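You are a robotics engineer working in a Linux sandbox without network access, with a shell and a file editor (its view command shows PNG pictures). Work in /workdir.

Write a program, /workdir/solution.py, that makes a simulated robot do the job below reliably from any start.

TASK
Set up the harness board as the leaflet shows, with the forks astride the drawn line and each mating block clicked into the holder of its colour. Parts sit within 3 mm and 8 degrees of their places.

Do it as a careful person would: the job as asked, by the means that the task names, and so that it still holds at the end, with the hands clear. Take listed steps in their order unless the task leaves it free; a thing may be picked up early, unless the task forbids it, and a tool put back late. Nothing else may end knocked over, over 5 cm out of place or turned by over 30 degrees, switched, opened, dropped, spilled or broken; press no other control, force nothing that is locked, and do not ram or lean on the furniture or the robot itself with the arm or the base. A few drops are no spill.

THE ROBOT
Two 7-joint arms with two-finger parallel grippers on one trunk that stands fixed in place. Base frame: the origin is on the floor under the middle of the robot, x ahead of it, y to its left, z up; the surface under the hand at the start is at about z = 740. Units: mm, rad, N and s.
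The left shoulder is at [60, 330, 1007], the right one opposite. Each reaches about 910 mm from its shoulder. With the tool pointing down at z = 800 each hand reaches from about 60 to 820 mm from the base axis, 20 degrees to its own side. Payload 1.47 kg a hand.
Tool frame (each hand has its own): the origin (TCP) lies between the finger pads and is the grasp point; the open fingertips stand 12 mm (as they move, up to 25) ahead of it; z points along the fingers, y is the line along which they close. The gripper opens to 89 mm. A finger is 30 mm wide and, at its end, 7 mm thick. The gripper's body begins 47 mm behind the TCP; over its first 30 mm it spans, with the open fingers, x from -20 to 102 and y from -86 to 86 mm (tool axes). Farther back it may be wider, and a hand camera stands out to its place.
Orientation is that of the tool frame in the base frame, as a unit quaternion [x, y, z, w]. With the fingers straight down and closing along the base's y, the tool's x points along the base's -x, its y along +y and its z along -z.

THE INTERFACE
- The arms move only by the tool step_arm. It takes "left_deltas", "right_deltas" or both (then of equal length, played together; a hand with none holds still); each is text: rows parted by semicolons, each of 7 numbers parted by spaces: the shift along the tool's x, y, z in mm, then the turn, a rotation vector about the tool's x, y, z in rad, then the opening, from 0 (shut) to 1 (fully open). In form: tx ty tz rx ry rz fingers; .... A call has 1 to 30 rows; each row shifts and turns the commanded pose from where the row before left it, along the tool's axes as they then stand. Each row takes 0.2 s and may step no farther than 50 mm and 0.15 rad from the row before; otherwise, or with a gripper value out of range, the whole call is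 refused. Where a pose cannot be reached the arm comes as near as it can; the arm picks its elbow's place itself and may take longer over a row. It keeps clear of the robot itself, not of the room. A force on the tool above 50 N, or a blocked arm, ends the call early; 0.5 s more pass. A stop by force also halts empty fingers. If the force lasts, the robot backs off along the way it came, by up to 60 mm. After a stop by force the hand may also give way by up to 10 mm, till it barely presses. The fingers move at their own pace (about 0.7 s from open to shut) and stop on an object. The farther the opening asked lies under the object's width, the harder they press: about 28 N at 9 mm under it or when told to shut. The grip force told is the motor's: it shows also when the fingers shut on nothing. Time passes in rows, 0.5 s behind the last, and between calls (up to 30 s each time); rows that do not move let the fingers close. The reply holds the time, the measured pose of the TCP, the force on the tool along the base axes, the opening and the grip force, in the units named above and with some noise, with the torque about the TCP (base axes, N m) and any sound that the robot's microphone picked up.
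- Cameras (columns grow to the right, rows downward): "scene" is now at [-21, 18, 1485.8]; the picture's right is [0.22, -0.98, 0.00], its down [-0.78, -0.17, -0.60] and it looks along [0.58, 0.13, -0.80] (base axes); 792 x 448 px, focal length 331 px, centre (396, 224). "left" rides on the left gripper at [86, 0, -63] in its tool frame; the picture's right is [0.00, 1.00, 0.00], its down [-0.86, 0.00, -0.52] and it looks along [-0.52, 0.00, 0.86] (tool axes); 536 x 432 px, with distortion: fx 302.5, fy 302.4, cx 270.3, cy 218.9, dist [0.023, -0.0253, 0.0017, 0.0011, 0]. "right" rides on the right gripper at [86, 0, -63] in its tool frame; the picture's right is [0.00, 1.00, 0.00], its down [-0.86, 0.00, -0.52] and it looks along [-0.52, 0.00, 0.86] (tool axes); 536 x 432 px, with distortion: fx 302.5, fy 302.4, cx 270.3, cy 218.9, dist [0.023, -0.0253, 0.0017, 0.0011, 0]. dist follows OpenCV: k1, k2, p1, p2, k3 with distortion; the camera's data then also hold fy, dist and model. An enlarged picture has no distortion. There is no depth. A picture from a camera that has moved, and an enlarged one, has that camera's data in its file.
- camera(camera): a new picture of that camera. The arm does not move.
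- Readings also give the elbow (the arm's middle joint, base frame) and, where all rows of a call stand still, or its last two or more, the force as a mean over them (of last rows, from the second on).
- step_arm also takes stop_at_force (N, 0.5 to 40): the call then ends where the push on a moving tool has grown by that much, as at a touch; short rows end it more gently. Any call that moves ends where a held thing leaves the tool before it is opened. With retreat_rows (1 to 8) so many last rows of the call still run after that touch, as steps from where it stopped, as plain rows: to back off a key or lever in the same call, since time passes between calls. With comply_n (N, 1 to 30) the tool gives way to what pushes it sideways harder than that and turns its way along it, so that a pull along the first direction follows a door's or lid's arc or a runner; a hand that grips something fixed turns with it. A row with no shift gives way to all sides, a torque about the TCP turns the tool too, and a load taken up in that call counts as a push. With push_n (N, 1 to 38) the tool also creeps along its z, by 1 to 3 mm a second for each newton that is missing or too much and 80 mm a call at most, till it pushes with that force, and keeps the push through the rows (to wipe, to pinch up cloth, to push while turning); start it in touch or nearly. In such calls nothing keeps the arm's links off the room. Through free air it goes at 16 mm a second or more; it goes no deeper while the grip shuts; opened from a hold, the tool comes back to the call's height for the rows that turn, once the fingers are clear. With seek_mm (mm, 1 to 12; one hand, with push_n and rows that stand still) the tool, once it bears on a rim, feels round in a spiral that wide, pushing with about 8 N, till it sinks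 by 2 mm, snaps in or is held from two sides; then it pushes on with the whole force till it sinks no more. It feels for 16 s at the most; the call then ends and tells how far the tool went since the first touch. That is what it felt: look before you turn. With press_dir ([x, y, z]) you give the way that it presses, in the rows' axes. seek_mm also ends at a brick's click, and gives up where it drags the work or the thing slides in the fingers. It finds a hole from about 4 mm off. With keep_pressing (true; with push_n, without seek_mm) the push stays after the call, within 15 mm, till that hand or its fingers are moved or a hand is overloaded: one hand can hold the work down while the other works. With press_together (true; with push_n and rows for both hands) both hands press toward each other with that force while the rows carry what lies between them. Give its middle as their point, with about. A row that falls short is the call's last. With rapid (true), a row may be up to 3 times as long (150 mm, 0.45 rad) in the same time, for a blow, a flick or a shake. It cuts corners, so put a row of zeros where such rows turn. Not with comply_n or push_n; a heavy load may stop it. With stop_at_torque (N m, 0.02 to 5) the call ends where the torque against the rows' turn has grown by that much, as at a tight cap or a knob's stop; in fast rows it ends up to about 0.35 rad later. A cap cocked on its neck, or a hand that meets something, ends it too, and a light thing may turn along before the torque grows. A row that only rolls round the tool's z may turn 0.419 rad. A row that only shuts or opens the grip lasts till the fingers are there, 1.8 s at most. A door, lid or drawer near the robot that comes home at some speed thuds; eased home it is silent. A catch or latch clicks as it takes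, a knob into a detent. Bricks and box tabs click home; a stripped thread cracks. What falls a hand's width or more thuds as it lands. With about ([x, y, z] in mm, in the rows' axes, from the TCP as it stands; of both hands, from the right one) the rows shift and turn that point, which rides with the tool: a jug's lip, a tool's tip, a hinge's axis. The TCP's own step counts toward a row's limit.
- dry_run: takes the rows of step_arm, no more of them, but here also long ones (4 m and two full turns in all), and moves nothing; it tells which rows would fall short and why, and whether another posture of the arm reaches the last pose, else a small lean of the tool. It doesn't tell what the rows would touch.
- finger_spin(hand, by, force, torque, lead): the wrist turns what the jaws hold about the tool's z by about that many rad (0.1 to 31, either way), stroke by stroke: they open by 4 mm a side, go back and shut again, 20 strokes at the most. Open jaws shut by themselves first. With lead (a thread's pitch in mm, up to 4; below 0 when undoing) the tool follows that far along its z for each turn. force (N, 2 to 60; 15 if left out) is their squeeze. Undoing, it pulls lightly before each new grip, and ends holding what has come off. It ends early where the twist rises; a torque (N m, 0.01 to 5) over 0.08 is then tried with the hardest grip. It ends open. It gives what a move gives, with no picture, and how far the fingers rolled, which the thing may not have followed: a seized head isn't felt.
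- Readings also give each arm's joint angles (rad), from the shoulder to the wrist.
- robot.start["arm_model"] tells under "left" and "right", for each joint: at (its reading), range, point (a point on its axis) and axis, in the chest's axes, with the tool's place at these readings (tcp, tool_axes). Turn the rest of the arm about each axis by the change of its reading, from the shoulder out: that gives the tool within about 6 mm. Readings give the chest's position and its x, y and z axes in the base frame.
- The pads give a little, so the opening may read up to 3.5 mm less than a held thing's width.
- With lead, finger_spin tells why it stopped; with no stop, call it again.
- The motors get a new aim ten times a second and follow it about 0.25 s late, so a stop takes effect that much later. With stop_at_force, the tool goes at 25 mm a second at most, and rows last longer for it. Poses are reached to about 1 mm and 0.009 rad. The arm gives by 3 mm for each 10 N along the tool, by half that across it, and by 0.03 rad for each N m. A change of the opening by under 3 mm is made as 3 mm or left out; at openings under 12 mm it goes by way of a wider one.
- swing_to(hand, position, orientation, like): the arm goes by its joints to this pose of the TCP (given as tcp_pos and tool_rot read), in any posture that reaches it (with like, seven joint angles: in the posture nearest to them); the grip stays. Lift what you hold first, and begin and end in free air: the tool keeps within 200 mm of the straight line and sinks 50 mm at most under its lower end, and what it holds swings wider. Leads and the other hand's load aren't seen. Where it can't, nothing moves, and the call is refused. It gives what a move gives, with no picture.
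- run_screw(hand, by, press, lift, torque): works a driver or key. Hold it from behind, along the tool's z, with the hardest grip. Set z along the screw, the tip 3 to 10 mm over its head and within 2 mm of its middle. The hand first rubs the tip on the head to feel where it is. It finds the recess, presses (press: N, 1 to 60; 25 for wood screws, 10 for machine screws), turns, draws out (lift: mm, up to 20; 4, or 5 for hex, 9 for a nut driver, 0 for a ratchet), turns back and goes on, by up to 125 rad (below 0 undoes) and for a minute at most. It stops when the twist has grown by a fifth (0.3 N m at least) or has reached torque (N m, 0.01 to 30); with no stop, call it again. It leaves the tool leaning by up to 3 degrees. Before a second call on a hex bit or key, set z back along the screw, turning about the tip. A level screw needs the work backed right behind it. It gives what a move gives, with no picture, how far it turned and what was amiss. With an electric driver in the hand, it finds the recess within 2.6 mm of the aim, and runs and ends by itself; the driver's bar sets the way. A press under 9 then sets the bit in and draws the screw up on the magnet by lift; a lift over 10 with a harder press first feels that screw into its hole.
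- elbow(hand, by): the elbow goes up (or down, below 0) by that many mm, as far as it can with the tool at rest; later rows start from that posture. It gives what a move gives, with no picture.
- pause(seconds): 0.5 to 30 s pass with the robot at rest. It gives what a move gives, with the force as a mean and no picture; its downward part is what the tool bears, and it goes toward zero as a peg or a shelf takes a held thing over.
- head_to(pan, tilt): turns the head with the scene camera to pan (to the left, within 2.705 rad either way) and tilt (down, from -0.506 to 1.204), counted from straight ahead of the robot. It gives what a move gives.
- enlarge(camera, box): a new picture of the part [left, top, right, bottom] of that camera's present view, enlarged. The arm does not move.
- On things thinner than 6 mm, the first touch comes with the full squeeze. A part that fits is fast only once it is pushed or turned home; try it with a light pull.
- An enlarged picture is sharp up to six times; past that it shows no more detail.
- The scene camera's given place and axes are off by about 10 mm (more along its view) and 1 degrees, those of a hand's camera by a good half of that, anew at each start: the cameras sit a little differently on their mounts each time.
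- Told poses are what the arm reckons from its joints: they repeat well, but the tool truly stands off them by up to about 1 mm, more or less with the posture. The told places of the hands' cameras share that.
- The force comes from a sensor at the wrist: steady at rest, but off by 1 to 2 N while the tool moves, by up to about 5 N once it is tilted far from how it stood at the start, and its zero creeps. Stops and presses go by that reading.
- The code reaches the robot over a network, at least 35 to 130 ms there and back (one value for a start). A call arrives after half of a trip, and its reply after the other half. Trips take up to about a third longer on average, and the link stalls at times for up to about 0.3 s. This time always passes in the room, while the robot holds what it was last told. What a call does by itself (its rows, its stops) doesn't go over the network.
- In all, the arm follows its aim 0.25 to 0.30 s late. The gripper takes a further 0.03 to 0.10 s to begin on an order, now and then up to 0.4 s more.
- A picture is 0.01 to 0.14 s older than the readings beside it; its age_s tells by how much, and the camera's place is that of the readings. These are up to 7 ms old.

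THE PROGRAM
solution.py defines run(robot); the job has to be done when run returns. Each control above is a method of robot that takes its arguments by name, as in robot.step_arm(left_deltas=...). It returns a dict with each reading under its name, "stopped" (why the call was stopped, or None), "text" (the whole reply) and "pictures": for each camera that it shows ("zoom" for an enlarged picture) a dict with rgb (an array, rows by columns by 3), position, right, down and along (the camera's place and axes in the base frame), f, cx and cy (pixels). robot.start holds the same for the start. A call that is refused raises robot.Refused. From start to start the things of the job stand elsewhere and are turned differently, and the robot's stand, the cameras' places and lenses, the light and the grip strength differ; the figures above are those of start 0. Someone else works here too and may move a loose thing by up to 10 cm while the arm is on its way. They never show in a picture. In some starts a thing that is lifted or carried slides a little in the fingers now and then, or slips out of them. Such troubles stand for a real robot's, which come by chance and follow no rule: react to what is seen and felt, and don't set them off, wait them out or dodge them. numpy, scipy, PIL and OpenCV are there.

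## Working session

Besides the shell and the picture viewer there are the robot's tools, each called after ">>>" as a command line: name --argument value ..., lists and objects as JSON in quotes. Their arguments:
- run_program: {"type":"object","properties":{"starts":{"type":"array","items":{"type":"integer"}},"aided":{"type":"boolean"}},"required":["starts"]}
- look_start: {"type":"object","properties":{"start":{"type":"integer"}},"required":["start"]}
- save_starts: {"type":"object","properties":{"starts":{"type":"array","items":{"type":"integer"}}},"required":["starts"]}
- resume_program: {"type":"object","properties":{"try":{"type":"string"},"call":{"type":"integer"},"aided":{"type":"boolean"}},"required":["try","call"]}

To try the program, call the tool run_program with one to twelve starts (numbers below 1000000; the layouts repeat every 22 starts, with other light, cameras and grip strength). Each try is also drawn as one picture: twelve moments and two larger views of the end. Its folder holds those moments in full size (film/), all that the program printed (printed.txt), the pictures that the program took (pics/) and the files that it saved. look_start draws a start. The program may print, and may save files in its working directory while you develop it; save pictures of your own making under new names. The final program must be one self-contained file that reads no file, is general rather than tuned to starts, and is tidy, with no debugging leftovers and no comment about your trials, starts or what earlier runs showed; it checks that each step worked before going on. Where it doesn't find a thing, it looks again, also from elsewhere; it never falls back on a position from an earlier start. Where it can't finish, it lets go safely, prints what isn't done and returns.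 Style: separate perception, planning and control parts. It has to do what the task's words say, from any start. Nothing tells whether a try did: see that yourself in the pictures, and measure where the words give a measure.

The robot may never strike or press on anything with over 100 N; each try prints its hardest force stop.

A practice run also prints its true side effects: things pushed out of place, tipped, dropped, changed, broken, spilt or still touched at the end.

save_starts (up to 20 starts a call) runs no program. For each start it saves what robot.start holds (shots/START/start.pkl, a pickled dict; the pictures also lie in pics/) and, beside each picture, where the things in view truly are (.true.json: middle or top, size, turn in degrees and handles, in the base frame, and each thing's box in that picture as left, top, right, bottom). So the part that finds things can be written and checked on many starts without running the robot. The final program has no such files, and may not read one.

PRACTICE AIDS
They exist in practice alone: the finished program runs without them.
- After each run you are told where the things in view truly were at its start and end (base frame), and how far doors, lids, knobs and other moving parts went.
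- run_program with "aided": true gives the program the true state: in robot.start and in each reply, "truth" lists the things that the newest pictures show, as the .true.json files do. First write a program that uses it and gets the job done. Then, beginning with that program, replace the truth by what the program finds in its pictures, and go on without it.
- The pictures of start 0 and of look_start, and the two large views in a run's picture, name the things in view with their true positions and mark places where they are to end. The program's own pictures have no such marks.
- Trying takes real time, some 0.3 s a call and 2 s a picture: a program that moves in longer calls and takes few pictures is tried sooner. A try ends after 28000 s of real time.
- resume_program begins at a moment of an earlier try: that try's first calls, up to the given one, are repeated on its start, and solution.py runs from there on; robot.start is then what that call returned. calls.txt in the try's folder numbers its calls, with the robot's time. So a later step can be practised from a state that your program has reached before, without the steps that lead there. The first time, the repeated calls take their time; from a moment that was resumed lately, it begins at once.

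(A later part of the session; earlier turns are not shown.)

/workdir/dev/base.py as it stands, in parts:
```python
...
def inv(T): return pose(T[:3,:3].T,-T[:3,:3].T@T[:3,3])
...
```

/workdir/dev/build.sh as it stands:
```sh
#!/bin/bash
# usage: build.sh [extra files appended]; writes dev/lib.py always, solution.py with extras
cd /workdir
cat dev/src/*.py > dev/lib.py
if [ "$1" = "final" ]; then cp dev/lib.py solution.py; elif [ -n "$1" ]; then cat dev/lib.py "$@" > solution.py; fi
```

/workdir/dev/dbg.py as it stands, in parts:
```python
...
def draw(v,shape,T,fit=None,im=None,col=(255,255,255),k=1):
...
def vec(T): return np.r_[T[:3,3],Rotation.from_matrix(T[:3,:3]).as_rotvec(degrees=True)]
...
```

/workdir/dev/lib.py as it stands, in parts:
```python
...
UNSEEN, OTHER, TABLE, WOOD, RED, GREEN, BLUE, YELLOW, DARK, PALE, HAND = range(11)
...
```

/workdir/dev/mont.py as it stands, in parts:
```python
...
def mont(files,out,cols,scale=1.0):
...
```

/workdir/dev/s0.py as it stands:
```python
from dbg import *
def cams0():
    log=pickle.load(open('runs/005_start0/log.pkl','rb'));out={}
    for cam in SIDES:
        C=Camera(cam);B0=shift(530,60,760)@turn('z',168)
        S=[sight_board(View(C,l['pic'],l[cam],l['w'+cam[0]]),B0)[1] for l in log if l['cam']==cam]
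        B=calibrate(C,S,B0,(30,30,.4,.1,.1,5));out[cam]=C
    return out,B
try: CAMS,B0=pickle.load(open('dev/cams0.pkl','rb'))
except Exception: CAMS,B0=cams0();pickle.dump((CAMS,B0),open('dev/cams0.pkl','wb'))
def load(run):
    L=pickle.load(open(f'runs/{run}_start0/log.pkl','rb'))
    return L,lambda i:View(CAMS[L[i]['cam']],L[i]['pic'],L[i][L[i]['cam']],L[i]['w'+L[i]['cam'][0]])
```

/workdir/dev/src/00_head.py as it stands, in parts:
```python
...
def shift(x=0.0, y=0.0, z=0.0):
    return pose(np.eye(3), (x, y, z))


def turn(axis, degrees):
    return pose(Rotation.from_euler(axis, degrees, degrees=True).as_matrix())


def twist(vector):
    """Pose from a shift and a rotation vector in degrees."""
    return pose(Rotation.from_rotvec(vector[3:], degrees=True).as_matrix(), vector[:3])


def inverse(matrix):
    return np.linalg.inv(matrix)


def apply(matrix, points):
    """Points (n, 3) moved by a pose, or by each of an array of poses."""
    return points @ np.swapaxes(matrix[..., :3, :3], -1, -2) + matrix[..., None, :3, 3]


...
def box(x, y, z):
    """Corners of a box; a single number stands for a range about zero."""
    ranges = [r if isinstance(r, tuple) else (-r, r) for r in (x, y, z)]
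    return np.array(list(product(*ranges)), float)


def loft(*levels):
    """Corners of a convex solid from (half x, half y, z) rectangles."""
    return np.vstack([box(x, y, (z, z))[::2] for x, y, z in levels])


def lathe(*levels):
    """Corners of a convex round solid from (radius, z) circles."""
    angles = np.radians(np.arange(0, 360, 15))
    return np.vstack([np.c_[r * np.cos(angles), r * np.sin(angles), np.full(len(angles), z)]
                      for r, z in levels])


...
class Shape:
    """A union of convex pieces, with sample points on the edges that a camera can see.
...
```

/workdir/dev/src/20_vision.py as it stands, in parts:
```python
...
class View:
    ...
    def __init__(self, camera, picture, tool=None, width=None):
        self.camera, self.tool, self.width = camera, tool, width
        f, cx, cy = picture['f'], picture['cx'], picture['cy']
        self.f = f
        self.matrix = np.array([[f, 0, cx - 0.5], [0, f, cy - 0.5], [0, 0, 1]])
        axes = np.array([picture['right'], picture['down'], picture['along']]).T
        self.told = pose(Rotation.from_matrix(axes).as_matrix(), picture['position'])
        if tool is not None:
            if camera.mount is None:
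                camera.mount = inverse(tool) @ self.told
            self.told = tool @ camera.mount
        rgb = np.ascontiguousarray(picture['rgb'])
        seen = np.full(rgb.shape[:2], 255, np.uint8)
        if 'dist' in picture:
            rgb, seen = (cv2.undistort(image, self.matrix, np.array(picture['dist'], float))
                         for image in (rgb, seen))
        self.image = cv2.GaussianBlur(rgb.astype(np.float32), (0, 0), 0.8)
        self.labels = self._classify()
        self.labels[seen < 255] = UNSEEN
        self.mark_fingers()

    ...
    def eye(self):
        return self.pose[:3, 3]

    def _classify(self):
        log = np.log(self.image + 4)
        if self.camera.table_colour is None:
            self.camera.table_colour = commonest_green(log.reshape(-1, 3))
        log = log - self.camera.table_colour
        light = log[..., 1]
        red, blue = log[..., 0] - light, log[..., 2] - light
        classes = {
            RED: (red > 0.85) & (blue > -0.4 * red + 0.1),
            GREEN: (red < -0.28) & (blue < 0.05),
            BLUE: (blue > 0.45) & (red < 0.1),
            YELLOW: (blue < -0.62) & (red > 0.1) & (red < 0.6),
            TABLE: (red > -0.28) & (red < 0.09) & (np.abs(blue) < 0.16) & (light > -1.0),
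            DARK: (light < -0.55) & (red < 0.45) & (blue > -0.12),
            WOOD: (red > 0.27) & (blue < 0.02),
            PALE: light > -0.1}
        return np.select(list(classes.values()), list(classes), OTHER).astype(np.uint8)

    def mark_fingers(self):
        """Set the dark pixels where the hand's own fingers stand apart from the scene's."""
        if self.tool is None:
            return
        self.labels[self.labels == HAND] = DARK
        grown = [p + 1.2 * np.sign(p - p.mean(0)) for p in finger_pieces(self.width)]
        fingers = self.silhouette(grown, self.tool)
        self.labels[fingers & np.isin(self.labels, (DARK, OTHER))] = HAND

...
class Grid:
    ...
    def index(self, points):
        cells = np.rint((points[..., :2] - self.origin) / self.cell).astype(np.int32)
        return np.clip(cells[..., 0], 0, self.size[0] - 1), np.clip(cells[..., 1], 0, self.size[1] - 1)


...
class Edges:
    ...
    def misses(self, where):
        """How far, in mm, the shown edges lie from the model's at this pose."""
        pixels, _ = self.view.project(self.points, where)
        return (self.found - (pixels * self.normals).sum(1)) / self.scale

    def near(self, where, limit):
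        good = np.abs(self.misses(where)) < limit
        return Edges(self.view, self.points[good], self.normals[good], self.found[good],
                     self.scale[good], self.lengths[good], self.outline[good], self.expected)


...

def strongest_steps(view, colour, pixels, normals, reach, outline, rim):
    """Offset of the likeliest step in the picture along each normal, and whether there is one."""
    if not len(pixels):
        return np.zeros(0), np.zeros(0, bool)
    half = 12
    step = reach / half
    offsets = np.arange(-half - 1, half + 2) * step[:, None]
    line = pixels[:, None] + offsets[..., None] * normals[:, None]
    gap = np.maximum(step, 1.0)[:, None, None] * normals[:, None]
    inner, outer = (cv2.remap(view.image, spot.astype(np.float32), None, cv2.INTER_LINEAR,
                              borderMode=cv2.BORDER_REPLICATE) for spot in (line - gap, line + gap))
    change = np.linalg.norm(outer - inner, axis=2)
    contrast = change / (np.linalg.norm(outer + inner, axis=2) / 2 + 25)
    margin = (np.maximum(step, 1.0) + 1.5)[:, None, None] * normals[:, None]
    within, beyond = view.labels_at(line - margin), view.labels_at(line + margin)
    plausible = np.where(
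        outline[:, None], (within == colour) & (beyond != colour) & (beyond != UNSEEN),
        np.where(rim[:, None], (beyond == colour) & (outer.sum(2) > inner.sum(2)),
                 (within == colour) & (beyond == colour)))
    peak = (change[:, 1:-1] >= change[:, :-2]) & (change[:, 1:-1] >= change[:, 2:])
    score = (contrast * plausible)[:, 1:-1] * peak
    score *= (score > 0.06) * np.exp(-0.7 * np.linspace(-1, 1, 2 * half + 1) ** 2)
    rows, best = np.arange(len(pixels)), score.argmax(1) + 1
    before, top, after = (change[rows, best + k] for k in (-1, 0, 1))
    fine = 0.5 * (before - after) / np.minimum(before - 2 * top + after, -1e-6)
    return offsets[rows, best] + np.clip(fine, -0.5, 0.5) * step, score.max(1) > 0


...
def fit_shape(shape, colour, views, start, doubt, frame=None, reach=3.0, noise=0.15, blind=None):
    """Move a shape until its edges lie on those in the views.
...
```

View /workdir/dev/a.png

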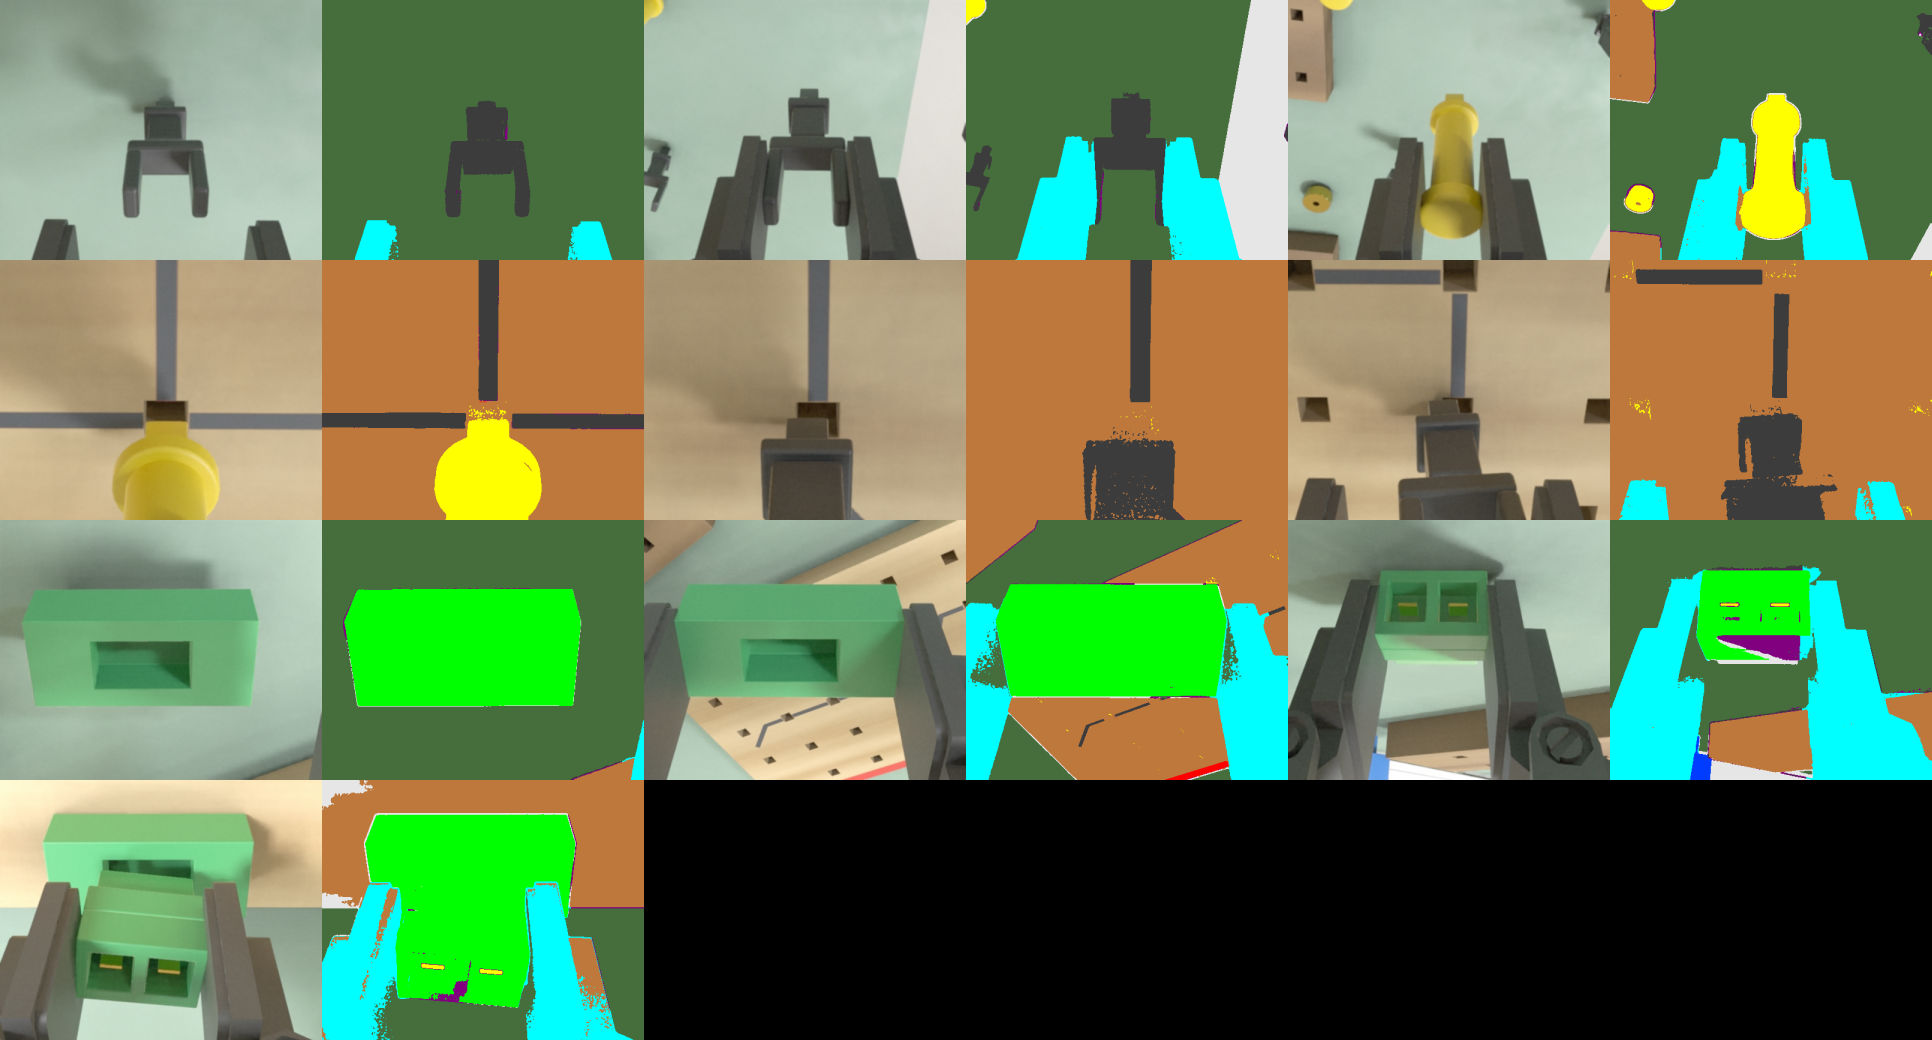

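```bash
cd /workdir && python3 - <<'E'
p='dev/src/20_vision.py';s=open(p).read()
a=s.index("        log = log - self.camera.table_colour");b=s.index("    def mark_fingers")
s=s[:a]+'''        log = log - self.camera.table_colour
        red, blue = log[..., 0] - log[..., 1], log[..., 2] - log[..., 1]
        table_tint = (red > -0.28) & (red < 0.09) & (np.abs(blue) < 0.16)
        wood_tint = (red > 0.27) & (red < 0.85) & (blue < 0.02) & (blue > -0.62)
        ground = np.r_[log[..., 1][table_tint], log[..., 1][wood_tint] - 0.1, 0]
        light = log[..., 1] - np.clip(np.percentile(ground, 65), -0.5, 0.5)
        classes = [
            (RED, (red > 0.85) & (blue > -0.4 * red + 0.1)),
            (GREEN, (red < -0.28) & (blue < 0.05)),
            (BLUE, (blue > 0.45) & (red < 0.1)),
            (YELLOW, (blue < -0.62) & (red > 0.1) & (red < 0.6) & (light > -1.4)),
            (DARK, (light < -1.0) & (red < 0.5)),
            (TABLE, table_tint),
            (DARK, (light < -0.55) & (red < 0.45) & (blue > -0.08)),
            (WOOD, (red > 0.27) & (blue < 0.02)),
            (PALE, light > -0.1)]
        return np.select([mask for _, mask in classes], [label for label, _ in classes], OTHER).astype(np.uint8)

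'''+s[b:]
s=s.replace('''        self.labels[fingers & np.isin(self.labels, (DARK, OTHER))] = HAND''','''        self.labels[fingers & ~np.isin(self.labels, (UNSEEN, RED, GREEN, BLUE, YELLOW))] = HAND''')
s=s.replace('''        self.labels = self._classify()
        self.labels[seen < 255] = UNSEEN
''','''        self.classes = np.where(seen == 255, self._classify(), np.uint8(UNSEEN))
        self.labels = self.classes
''')
s=s.replace('''        """Set the dark pixels where the hand's own fingers stand apart from the scene's."""''','''        """Label the pixels of the hand's own fingers."""''')
s=s.replace('''        self.labels[self.labels == HAND] = DARK
''','')
s=s.replace('''        self.labels[fingers & ~np.isin(self.labels, (UNSEEN, RED, GREEN, BLUE, YELLOW))] = HAND''','''        coloured = (self.classes >= RED) & (self.classes <= YELLOW)
        self.labels = np.where(fingers & ~coloured, np.uint8(HAND), self.classes)''')
a=s.index("    plausible = np.where(");b=s.index("    peak = (change")
s=s[:a]+'''    fading = np.log((inner + 4) / (outer + 4)) @ TRAITS[colour] > 0.1
    starts, goes_on = within == colour, beyond == colour
    plausible = np.select(
        [rim[:, None], outline[:, None]],
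        [goes_on & (outer.sum(2) > inner.sum(2)),
         (beyond != UNSEEN) * np.select([starts & ~goes_on, fading, starts & (colour != DARK)], [1, 0.4, 0.25], 0)],
        starts & goes_on)
'''+s[b:]
s=s.replace('''def strongest_steps(''','''# For each colour, the mix of log red, green and blue that sets it off from its surroundings.
TRAITS = {RED: (1, -1, 0), GREEN: (-0.8, 1, -0.2), BLUE: (-0.5, -0.5, 1), YELLOW: (0.3, 0.7, -1),
          DARK: (-0.3, -0.4, -0.3), WOOD: (1, -1, 0)}


def strongest_steps(''')
s=s.replace("    score *= (score > 0.06) * np.exp(","    score *= (contrast[:, 1:-1] > 0.06) * np.exp(")
open(p,'w').write(s)
p='dev/src/00_head.py';s=open(p).read()
s=s.replace('''def loft(''','''def bevelled(corners, size):
    """Corners of a box with all its edges cut back."""
    inward = np.sign(corners.mean(0) - corners) * size
    return np.vstack([corners + inward * (1 - axis) for axis in np.eye(3)])


def loft(''',1)
open(p,'w').write(s)
E
dev/build.sh; cat > dev/t5.py <<'E'
from s0 import *
from scipy.optimize import least_squares
def pg(p,x=0): return loft((p['tip'],p['tip'],0),(p['peg'],p['peg'],p['tz']),(p['peg'],p['peg'],14))+(x,0,0)
def fork(p): return Shape([pg(p),bevelled(box(p['fl'],p['fl'],(14,p['fz'])),p['c']),bevelled(box(p['st'],p['st'],(16,36)),p['c']),bevelled(box(p['hw'],p['th'],(p['z0'],p['z1'])),p['c']),
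   bevelled(box((-p['ho'],-p['hi']),p['th2'],(38,p['top'])),p['c']),bevelled(box((p['hi'],p['ho']),p['th2'],(38,p['top'])),p['c'])],spacing=1)
def post(p): return Shape([pg(p),lathe((p['fl']-p['c'],14),(p['fl'],14+p['c']),(p['fl'],p['fz']-p['c']),(p['fl']-p['c'],p['fz'])),lathe((p['st'],16),(p['st'],56)),lathe((p['st'],p['z0']),(p['cap'],p['z1']),(p['cap'],p['z2']),(p['rt'],p['top']))],spacing=1)
def holder(p): return Shape([pg(p,-20),pg(p,20),box(p['hx'],p['hy'],(14,p['top']))],[(0,0,p['top'],p['px'],p['py'])],spacing=1)
def block(p): return Shape([loft((p['tx'],p['ty'],0),(p['px'],p['py'],p['tz']),(p['px'],p['py'],p['z0'])),bevelled(box(p['hx'],p['hy'],(p['z0'],p['top'])),p['c'])],[(s*p['so'],0,p['top'],p['sx'],p['sy']) for s in (-1,1)],spacing=1)
def tune(make,p,col,groups,fixed=()):
    # groups: list of (views, T0, doubt)
    Ts=[g[1] for g in groups];keys=[k for k in p if k not in fixed];p0=dict(p)
    for it in range(5):
        S=make(p);fits=[fit_shape(S,col,g[0],T,g[2],reach=3 if it==0 else 0.8) for g,T in zip(groups,Ts)];Ts=[f.pose for f in fits]
        E=[f.edges[0].near(f.pose,0.7) for f in fits]
        from scipy.spatial import cKDTree
        rows=[];res=[];n=len(keys);N=len(E)
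        SS=[make({**p,k:p[k]+0.02}) for k in keys];S1=make(p)
        D=[]
        for S2 in SS:
            d=np.zeros_like(S1.points)
            # move each sample with the nearest corners
            C1,C2=S1.corners,S2.corners
            for j,P in enumerate(S1.points):
                v=C1-P;t=S1.tangents[j];al=v@t;on=np.linalg.norm(v-al[:,None]*t,axis=1)<1e-3
                a=np.flatnonzero(on&(al>0));b=np.flatnonzero(on&(al<0))
                if len(a) and len(b) and not S1.rim[j]:
                    a=a[al[a].argmin()];b=b[al[b].argmax()];w=-al[b]/(al[a]-al[b]);d[j]=w*(C2[a]-C1[a])+(1-w)*(C2[b]-C1[b])
            if S1.rim.any() and S1.rim.sum()==S2.rim.sum(): d[S1.rim]=S2.points[S2.rim]-S1.points[S1.rim]
            D.append(d)
        tree=cKDTree(S1.points)
        for i,(e,T,g) in enumerate(zip(E,Ts,groups)):
            m=e.misses(T);J=np.zeros((len(m),n+6*N));ix=tree.query(e.points)[1];P=e.points
            for k,d in enumerate(D): e.points=P+d[ix];J[:,k]=(m-e.misses(T))/0.02
            e.points=P;F=shift(*apply(T,S.middle[None])[0])
            for k,d in enumerate(np.eye(6)*.01): J[:,n+6*i+k]=(m-e.misses(F@twist(d)@inverse(F)@T))/.01
            w=np.sqrt(e.lengths/3)/0.1/(1+(m/0.25)**2)
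            rows.append(J*w[:,None]);res.append(m*w)
            Pm=np.zeros((6,n+6*N));Pm[:,n+6*i:n+6*i+6]=np.diag(1/np.array(g[2]));rows.append(Pm)
            F0=shift(*apply(g[1],S.middle[None])[0]);res.append(-vec(inverse(F0)@T@inverse(g[1])@F0)/np.array(g[2]))
        Pm=np.zeros((n,n+6*N));Pm[:,:n]=np.eye(n)/0.5;rows.append(Pm);res.append(np.array([p0[k]-p[k] for k in keys])/0.5)
        J=np.vstack(rows);x=np.linalg.lstsq(J,np.concatenate(res),rcond=None)[0];sd=np.sqrt(np.diag(np.linalg.inv(J.T@J)))
        for k,d in zip(keys,x): p[k]+=d
        for i in range(N): F=shift(*apply(Ts[i],S.middle[None])[0]);Ts[i]=F@twist(x[n+6*i:n+6*i+6])@inverse(F)@Ts[i]
    print(make.__name__,' '.join(f'{k}={p[k]:.2f}±{s:.2f}' for k,s in zip(keys,sd)))
    for g,T,f in zip(groups,Ts,fits): print('   ',vec(inverse(g[1])@T),round(f.support,2),np.sqrt(np.mean(f.edges[0].near(f.pose,.7).misses(f.pose)**2)).round(3))
    return [draw(g[0][0],S,f.pose,f) for g,f in zip(groups,fits)]
if __name__=='__main__':
    P=dict(tip=2.5,peg=3.8,tz=2.)
    L,V=load('006');ims=[];d=(.8,.8,.8,1,1,2)
    G=lambda idx,top,y0:[([V(i)],L[i]['left']@shift(0,0,6.5+top)@turn('x',180)@turn('z',y0),d) for i in idx]
    ims+=tune(fork,dict(P,fl=8.,fz=18.,c=.5,st=6.,hw=13.,th=6.,z0=34.,z1=40.,ho=13.,hi=9.,th2=6.,top=62.),DARK,G((21,22,23,24),62,90))
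    ims+=tune(post,dict(P,fl=9.2,fz=18.,c=.5,st=7.,z0=55.,z1=57.,cap=9.,z2=60.5,rt=6.,top=61.7),YELLOW,G((28,29,30,31),61,0))
    mont(ims,'dev/a.png',4,0.9)
E
python3 dev/t5.py; sed -n 1,40p dev/e3.py
```

```text
fork tip=2.46±0.08 peg=3.83±0.02 tz=2.20±0.12 fl=7.99±0.03 fz=18.06±0.07 c=0.53±0.04 st=5.96±0.02 hw=12.91±0.06 th=5.85±0.05 z0=34.25±0.07 z1=40.04±0.06 ho=12.69±0.05 hi=9.17±0.03 th2=6.27±0.07 top=61.86±0.11
    [-0.66  0.86 -1.66  0.23  1.46  0.54] 0.96 0.168
    [-0.19  0.3  -0.03  0.27  0.94  0.65] 0.69 0.171
    [-0.79  0.37 -0.56 -0.2   1.39  0.31] 0.71 0.164
    [ 0.   -0.   -0.48  0.25  1.3  -0.92] 0.98 0.187
post tip=2.44±0.10 peg=3.84±0.02 tz=2.16±0.11 fl=9.50±0.03 fz=17.96±0.07 c=0.09±0.11 st=6.99±0.02 z0=55.00±0.29 z1=57.04±0.22 cap=9.17±0.05 z2=60.85±0.12 rt=6.02±0.48 top=61.77±0.21
    [-0.93 -0.61 -0.4  -0.85  0.11  0.33] 0.97 0.132
    [-0.69 -0.56  0.26 -1.08  0.21  0.15] 0.62 0.084
    [-0.65 -0.51  0.24 -1.24  0.51  1.41] 0.74 0.089
    [-0.38 -0.01  0.04 -1.1   0.42  0.2 ] 0.98 0.099
def side(p,roll): return pose(np.array([[0,0,1],[1,0,0],[0,1,0.]]).T@rot('z',roll),p)
def above(p):
    C=pose(np.array([[-1,0,0],[0,1,0],[0,0,-1.]]).T,p); return C@inv(CAM)
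def show(x,tag,rolls,size=90,off=25):
    for roll in rolls:
        T=side([450,-60,930],roll); x.move('right',T)
        x.zoom_at('left',T[:3,3]+off*T[:3,2],size,f'{tag}{roll}')
def run(robot):
    x=X(robot)
    try:
        go(x,'left',above([450,-25,1120]))
        for name,p,yaw,w,zt,zg in [('holder',[458,-100],141-90,56,770,16),('block',[557,-250],56-90,28,758,16)]:
            x.grip('right',w+16)
            x.move('right',tool([450,-200,950],0))
            go(x,'right',tool(p+[900],yaw))
            x.move('right',tool(p+[zt+45],yaw));x.zoom_at('right',p+[750],70,name+'pre')
            x.move('right',tool(p+[zt+zg],yaw),say=True)
            x.grip('right',w-12)
            x.move('right',tool(p+[930],yaw),say=True);x.zoom_at('right',p+[930-30],70,name+'up')
            x.move('right',side([450,-60,930],0));show(x,name,[0,45,90,135,180],70,30)
            x.move('left',above([450,40,1220]));x.pic('left','back')
            x.move('left',above([450,60,1120]));x.zoom_at('left',[450,-30,930],70,name+'under')
            x.move('left',above([450,-25,1120]))
            x.move('right',side([450,-60,930],0))
            x.move('right',tool(p+[900],yaw));x.move('right',tool(p+[zt+20],yaw));x.move('right',tool(p+[zt+zg],yaw),say=True)
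            x.grip('right',w+16);x.move('right',tool(p+[900],yaw))
    finally: x.save()
```

View /workdir/dev/a.png

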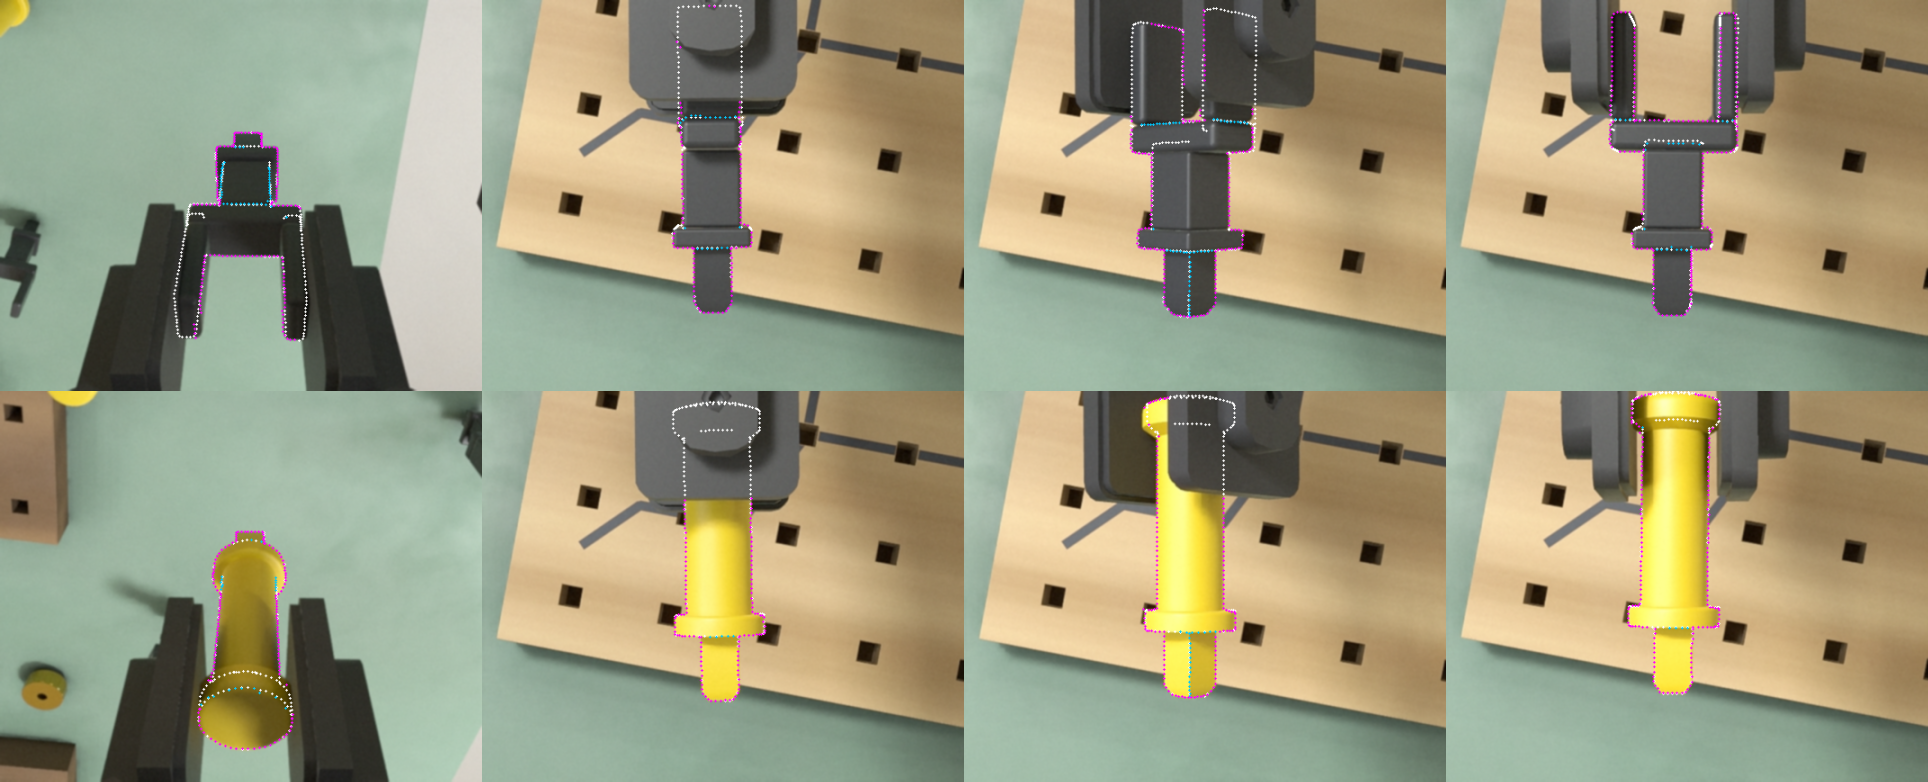

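```bash
cd /workdir && cat > dev/t6.py <<'E'
from t5 import *
P=dict(tip=2.45,peg=3.83,tz=2.2)
L,V=load('007');ims=[];d=(1,1,1,1.5,1.5,2)
def G(idx,M): return [([V(i)],L[i]['right']@M,d) for i in idx]
ims+=tune(holder,dict(P,hx=28.,hy=13.,top=30.,px=12.4,py=7.4),GREEN,G((1,2,3,4,5,6,8),shift(0,0,46)@turn('x',180)@turn('z',90)),fixed=P)
best=None
for s in (1,-1):
    M=shift(0,0,25)@turn('y',s*90)@turn('z',90)@shift(z=-15)
    f=fit_shape(BLOCK.shape,RED,[V(11)],L[11]['right']@M,(3,3,3,2,2,2),reach=4);print(s,f.support,vec(inverse(L[11]['right']@M)@f.pose))
    if best is None or f.support>best[0]: best=(f.support,inverse(L[11]['right'])@f.pose)
ims+=tune(block,dict(tx=10.7,ty=5.7,px=12.,py=7.,tz=2.,z0=11.,hx=14.,hy=9.,top=30.,c=.2,so=6.5,sx=5.,sy=5.5),RED,G((10,11,12,13,14,15,17),best[1]))
mont(ims,'dev/a.png',5,0.72)
E
python3 dev/t6.py
```

```text
holder hx=27.84±0.02 hy=12.82±0.03 top=29.84±0.02 px=12.37±0.04 py=7.23±0.03
    [-0.16  1.31  0.44  1.13 -0.43 -0.41] 1.0 0.124
    [ 0.77  2.01 -1.09  1.37  0.15  0.1 ] 0.82 0.083
    [ 0.63  2.   -1.05  1.31  0.24  0.05] 0.82 0.069
    [ 0.66  2.02 -1.07  1.31  0.25  0.05] 0.82 0.076
    [ 0.69  2.06 -1.09  1.31  0.23  0.03] 0.82 0.074
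    [-0.14  0.14 -0.24  0.81 -0.22 -0.01] 1.0 0.161
    [-0.18  0.12 -0.6   1.2   0.01  0.13] 0.99 0.129
1 1.0 [ -0.48   0.84 -11.75   0.01   0.03  -0.3 ]
-1 1.0 [-0.36 -0.73  1.46  0.41 -0.25  0.27]
block tx=10.48±0.05 ty=5.69±0.13 px=11.22±0.06 py=7.46±0.15 tz=2.14±0.47 z0=10.86±0.16 hx=13.92±0.04 hy=8.98±0.03 top=29.89±0.22 c=0.24±0.09 so=6.75±0.07 sx=5.37±0.08 sy=6.17±0.07
    [ 0.46  0.45 -0.64  1.78  0.38  1.22] 0.65 0.174
    [ 0.08  0.12 -0.12  0.24 -0.03  0.09] 1.0 0.234
    [-0.43 -0.34  0.42 -0.49 -1.64  0.37] 0.44 0.123
    [ 0.37  0.11  0.05  0.01 -0.03 -0.11] 0.32 0.09
    [-1.79  0.2   0.27  0.34  2.17  0.78] 0.49 0.081
    [ 0.87 -0.19  0.77 -1.01  1.03  0.74] 1.0 0.204
    [ 1.1   1.73  1.36 -1.01  1.2   0.81] 0.59 0.209
```

View /workdir/dev/a.png

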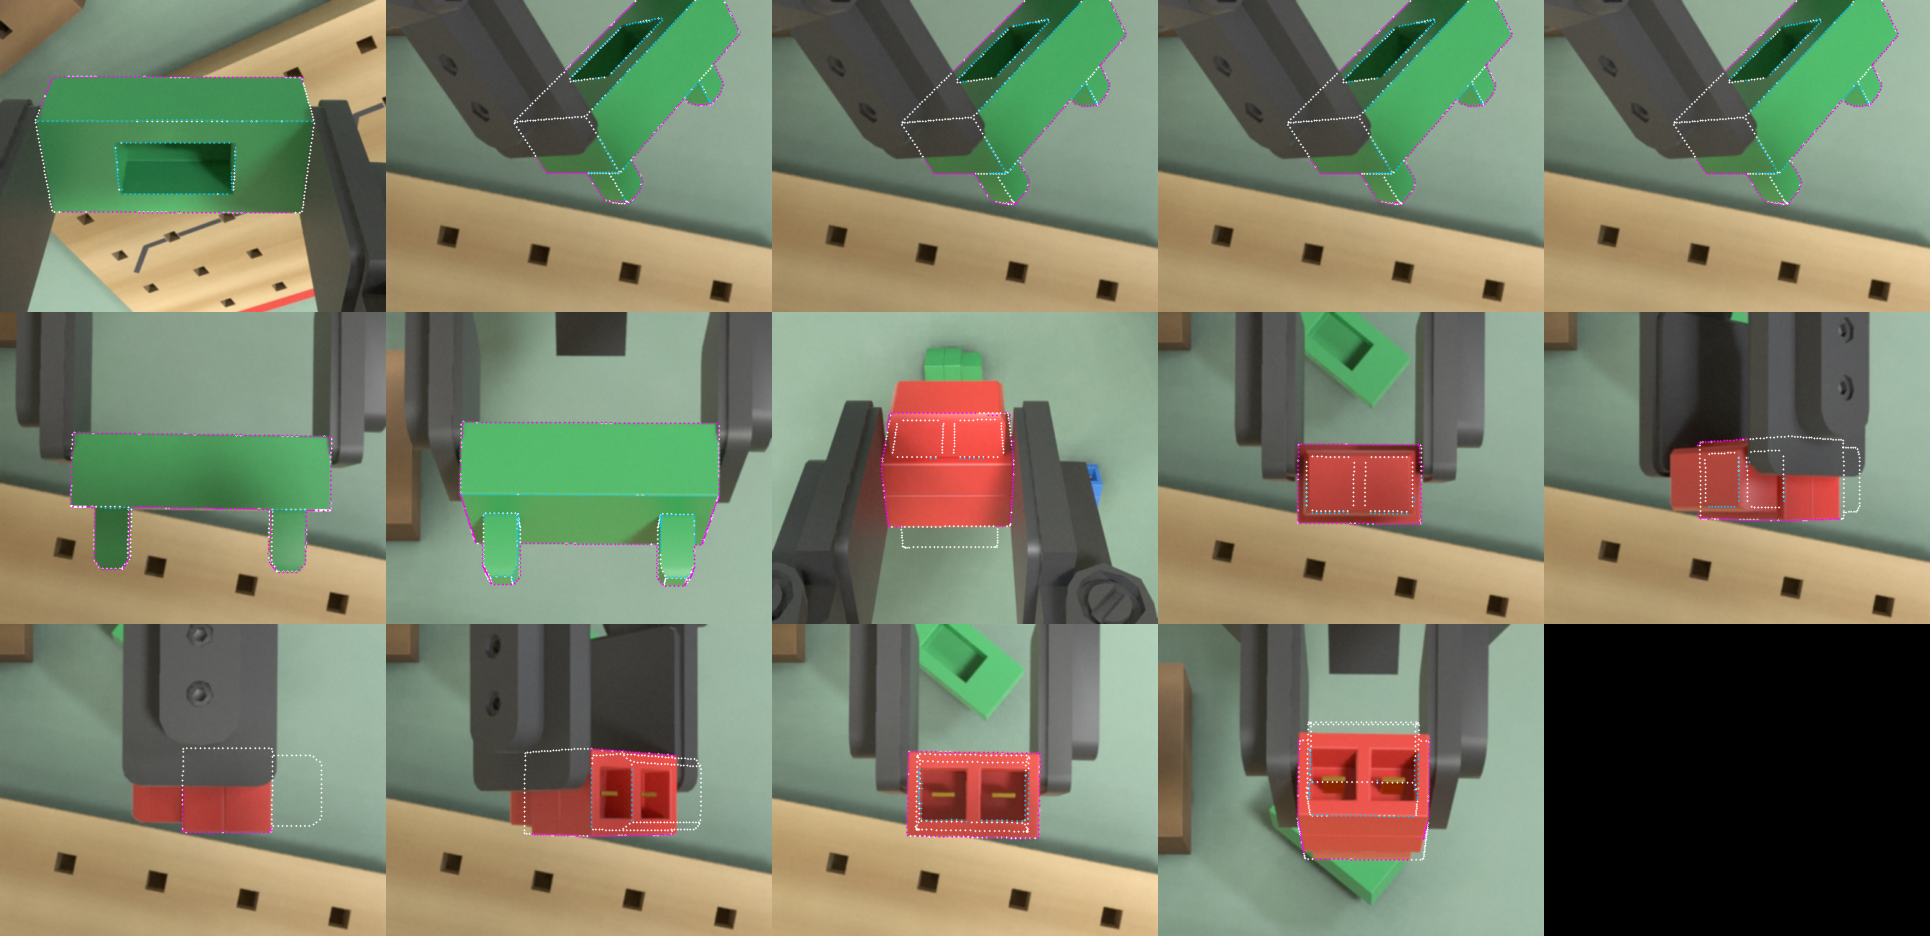

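```bash
cd /workdir && sed -i 's/if best is None or f.support>best\[0\]/if s==1/' dev/t6.py && sed -i 's/^ims+=tune(holder.*$//' dev/t6.py && python3 dev/t6.py
```

```text
1 1.0 [ -0.48   0.84 -11.75   0.01   0.03  -0.3 ]
-1 1.0 [-0.36 -0.73  1.46  0.41 -0.25  0.27]
block tx=10.48±0.05 ty=5.69±0.13 px=11.22±0.06 py=7.46±0.15 tz=2.14±0.47 z0=10.86±0.16 hx=13.92±0.04 hy=8.98±0.03 top=29.89±0.22 c=0.24±0.09 so=6.75±0.07 sx=5.37±0.08 sy=6.17±0.07
    [ 0.46  0.45 -0.64  1.78  0.38  1.22] 0.65 0.174
    [ 0.08  0.12 -0.12  0.24 -0.03  0.09] 1.0 0.234
    [-0.43 -0.34  0.42 -0.49 -1.64  0.37] 0.44 0.123
    [ 0.37  0.11  0.05  0.01 -0.03 -0.11] 0.32 0.09
    [-1.79  0.2   0.27  0.34  2.17  0.78] 0.49 0.081
    [ 0.87 -0.19  0.77 -1.01  1.03  0.74] 1.0 0.204
    [ 1.1   1.73  1.36 -1.01  1.2   0.81] 0.59 0.209
```

View /workdir/dev/a.png

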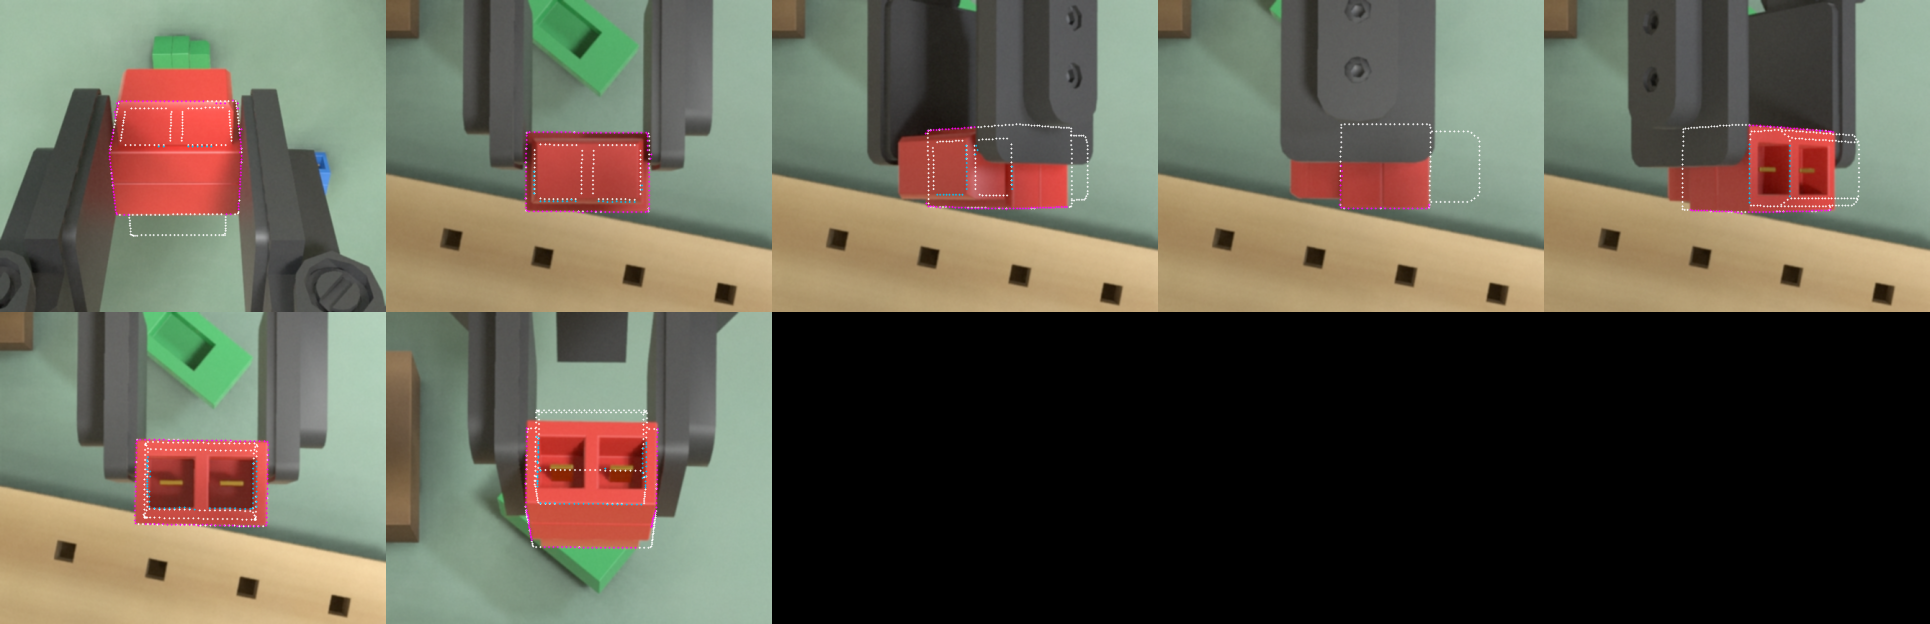

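```bash
cd /workdir && sed -i 's/if s==1/if s==-1/' dev/t6.py && python3 dev/t6.py
```

```text
1 1.0 [ -0.48   0.84 -11.75   0.01   0.03  -0.3 ]
-1 1.0 [-0.36 -0.73  1.46  0.41 -0.25  0.27]
block tx=10.80±0.04 ty=5.81±0.02 px=11.95±0.04 py=7.03±0.02 tz=1.67±0.13 z0=10.63±0.06 hx=13.85±0.03 hy=8.95±0.02 top=29.82±0.10 c=0.29±0.06 so=6.48±0.03 sx=4.96±0.02 sy=5.45±0.02
    [ 0.67  0.43 -0.48 -1.21  0.13 -0.72] 0.99 0.14
    [-0.08 -0.06 -1.02 -0.11  0.48 -0.12] 1.0 0.118
    [-0.21 -0.12 -0.97 -0.78  0.28 -0.24] 0.75 0.101
    [ 0.55 -0.24 -0.75 -0.42  1.18  0.33] 0.55 0.103
    [ 0.61 -0.22 -0.38 -0.32 -0.11 -0.61] 0.76 0.097
    [ 1.02 -0.49 -0.43 -1.21  0.19 -0.64] 1.0 0.127
    [ 0.93 -0.89 -0.71 -0.    0.85 -0.34] 1.0 0.078
```

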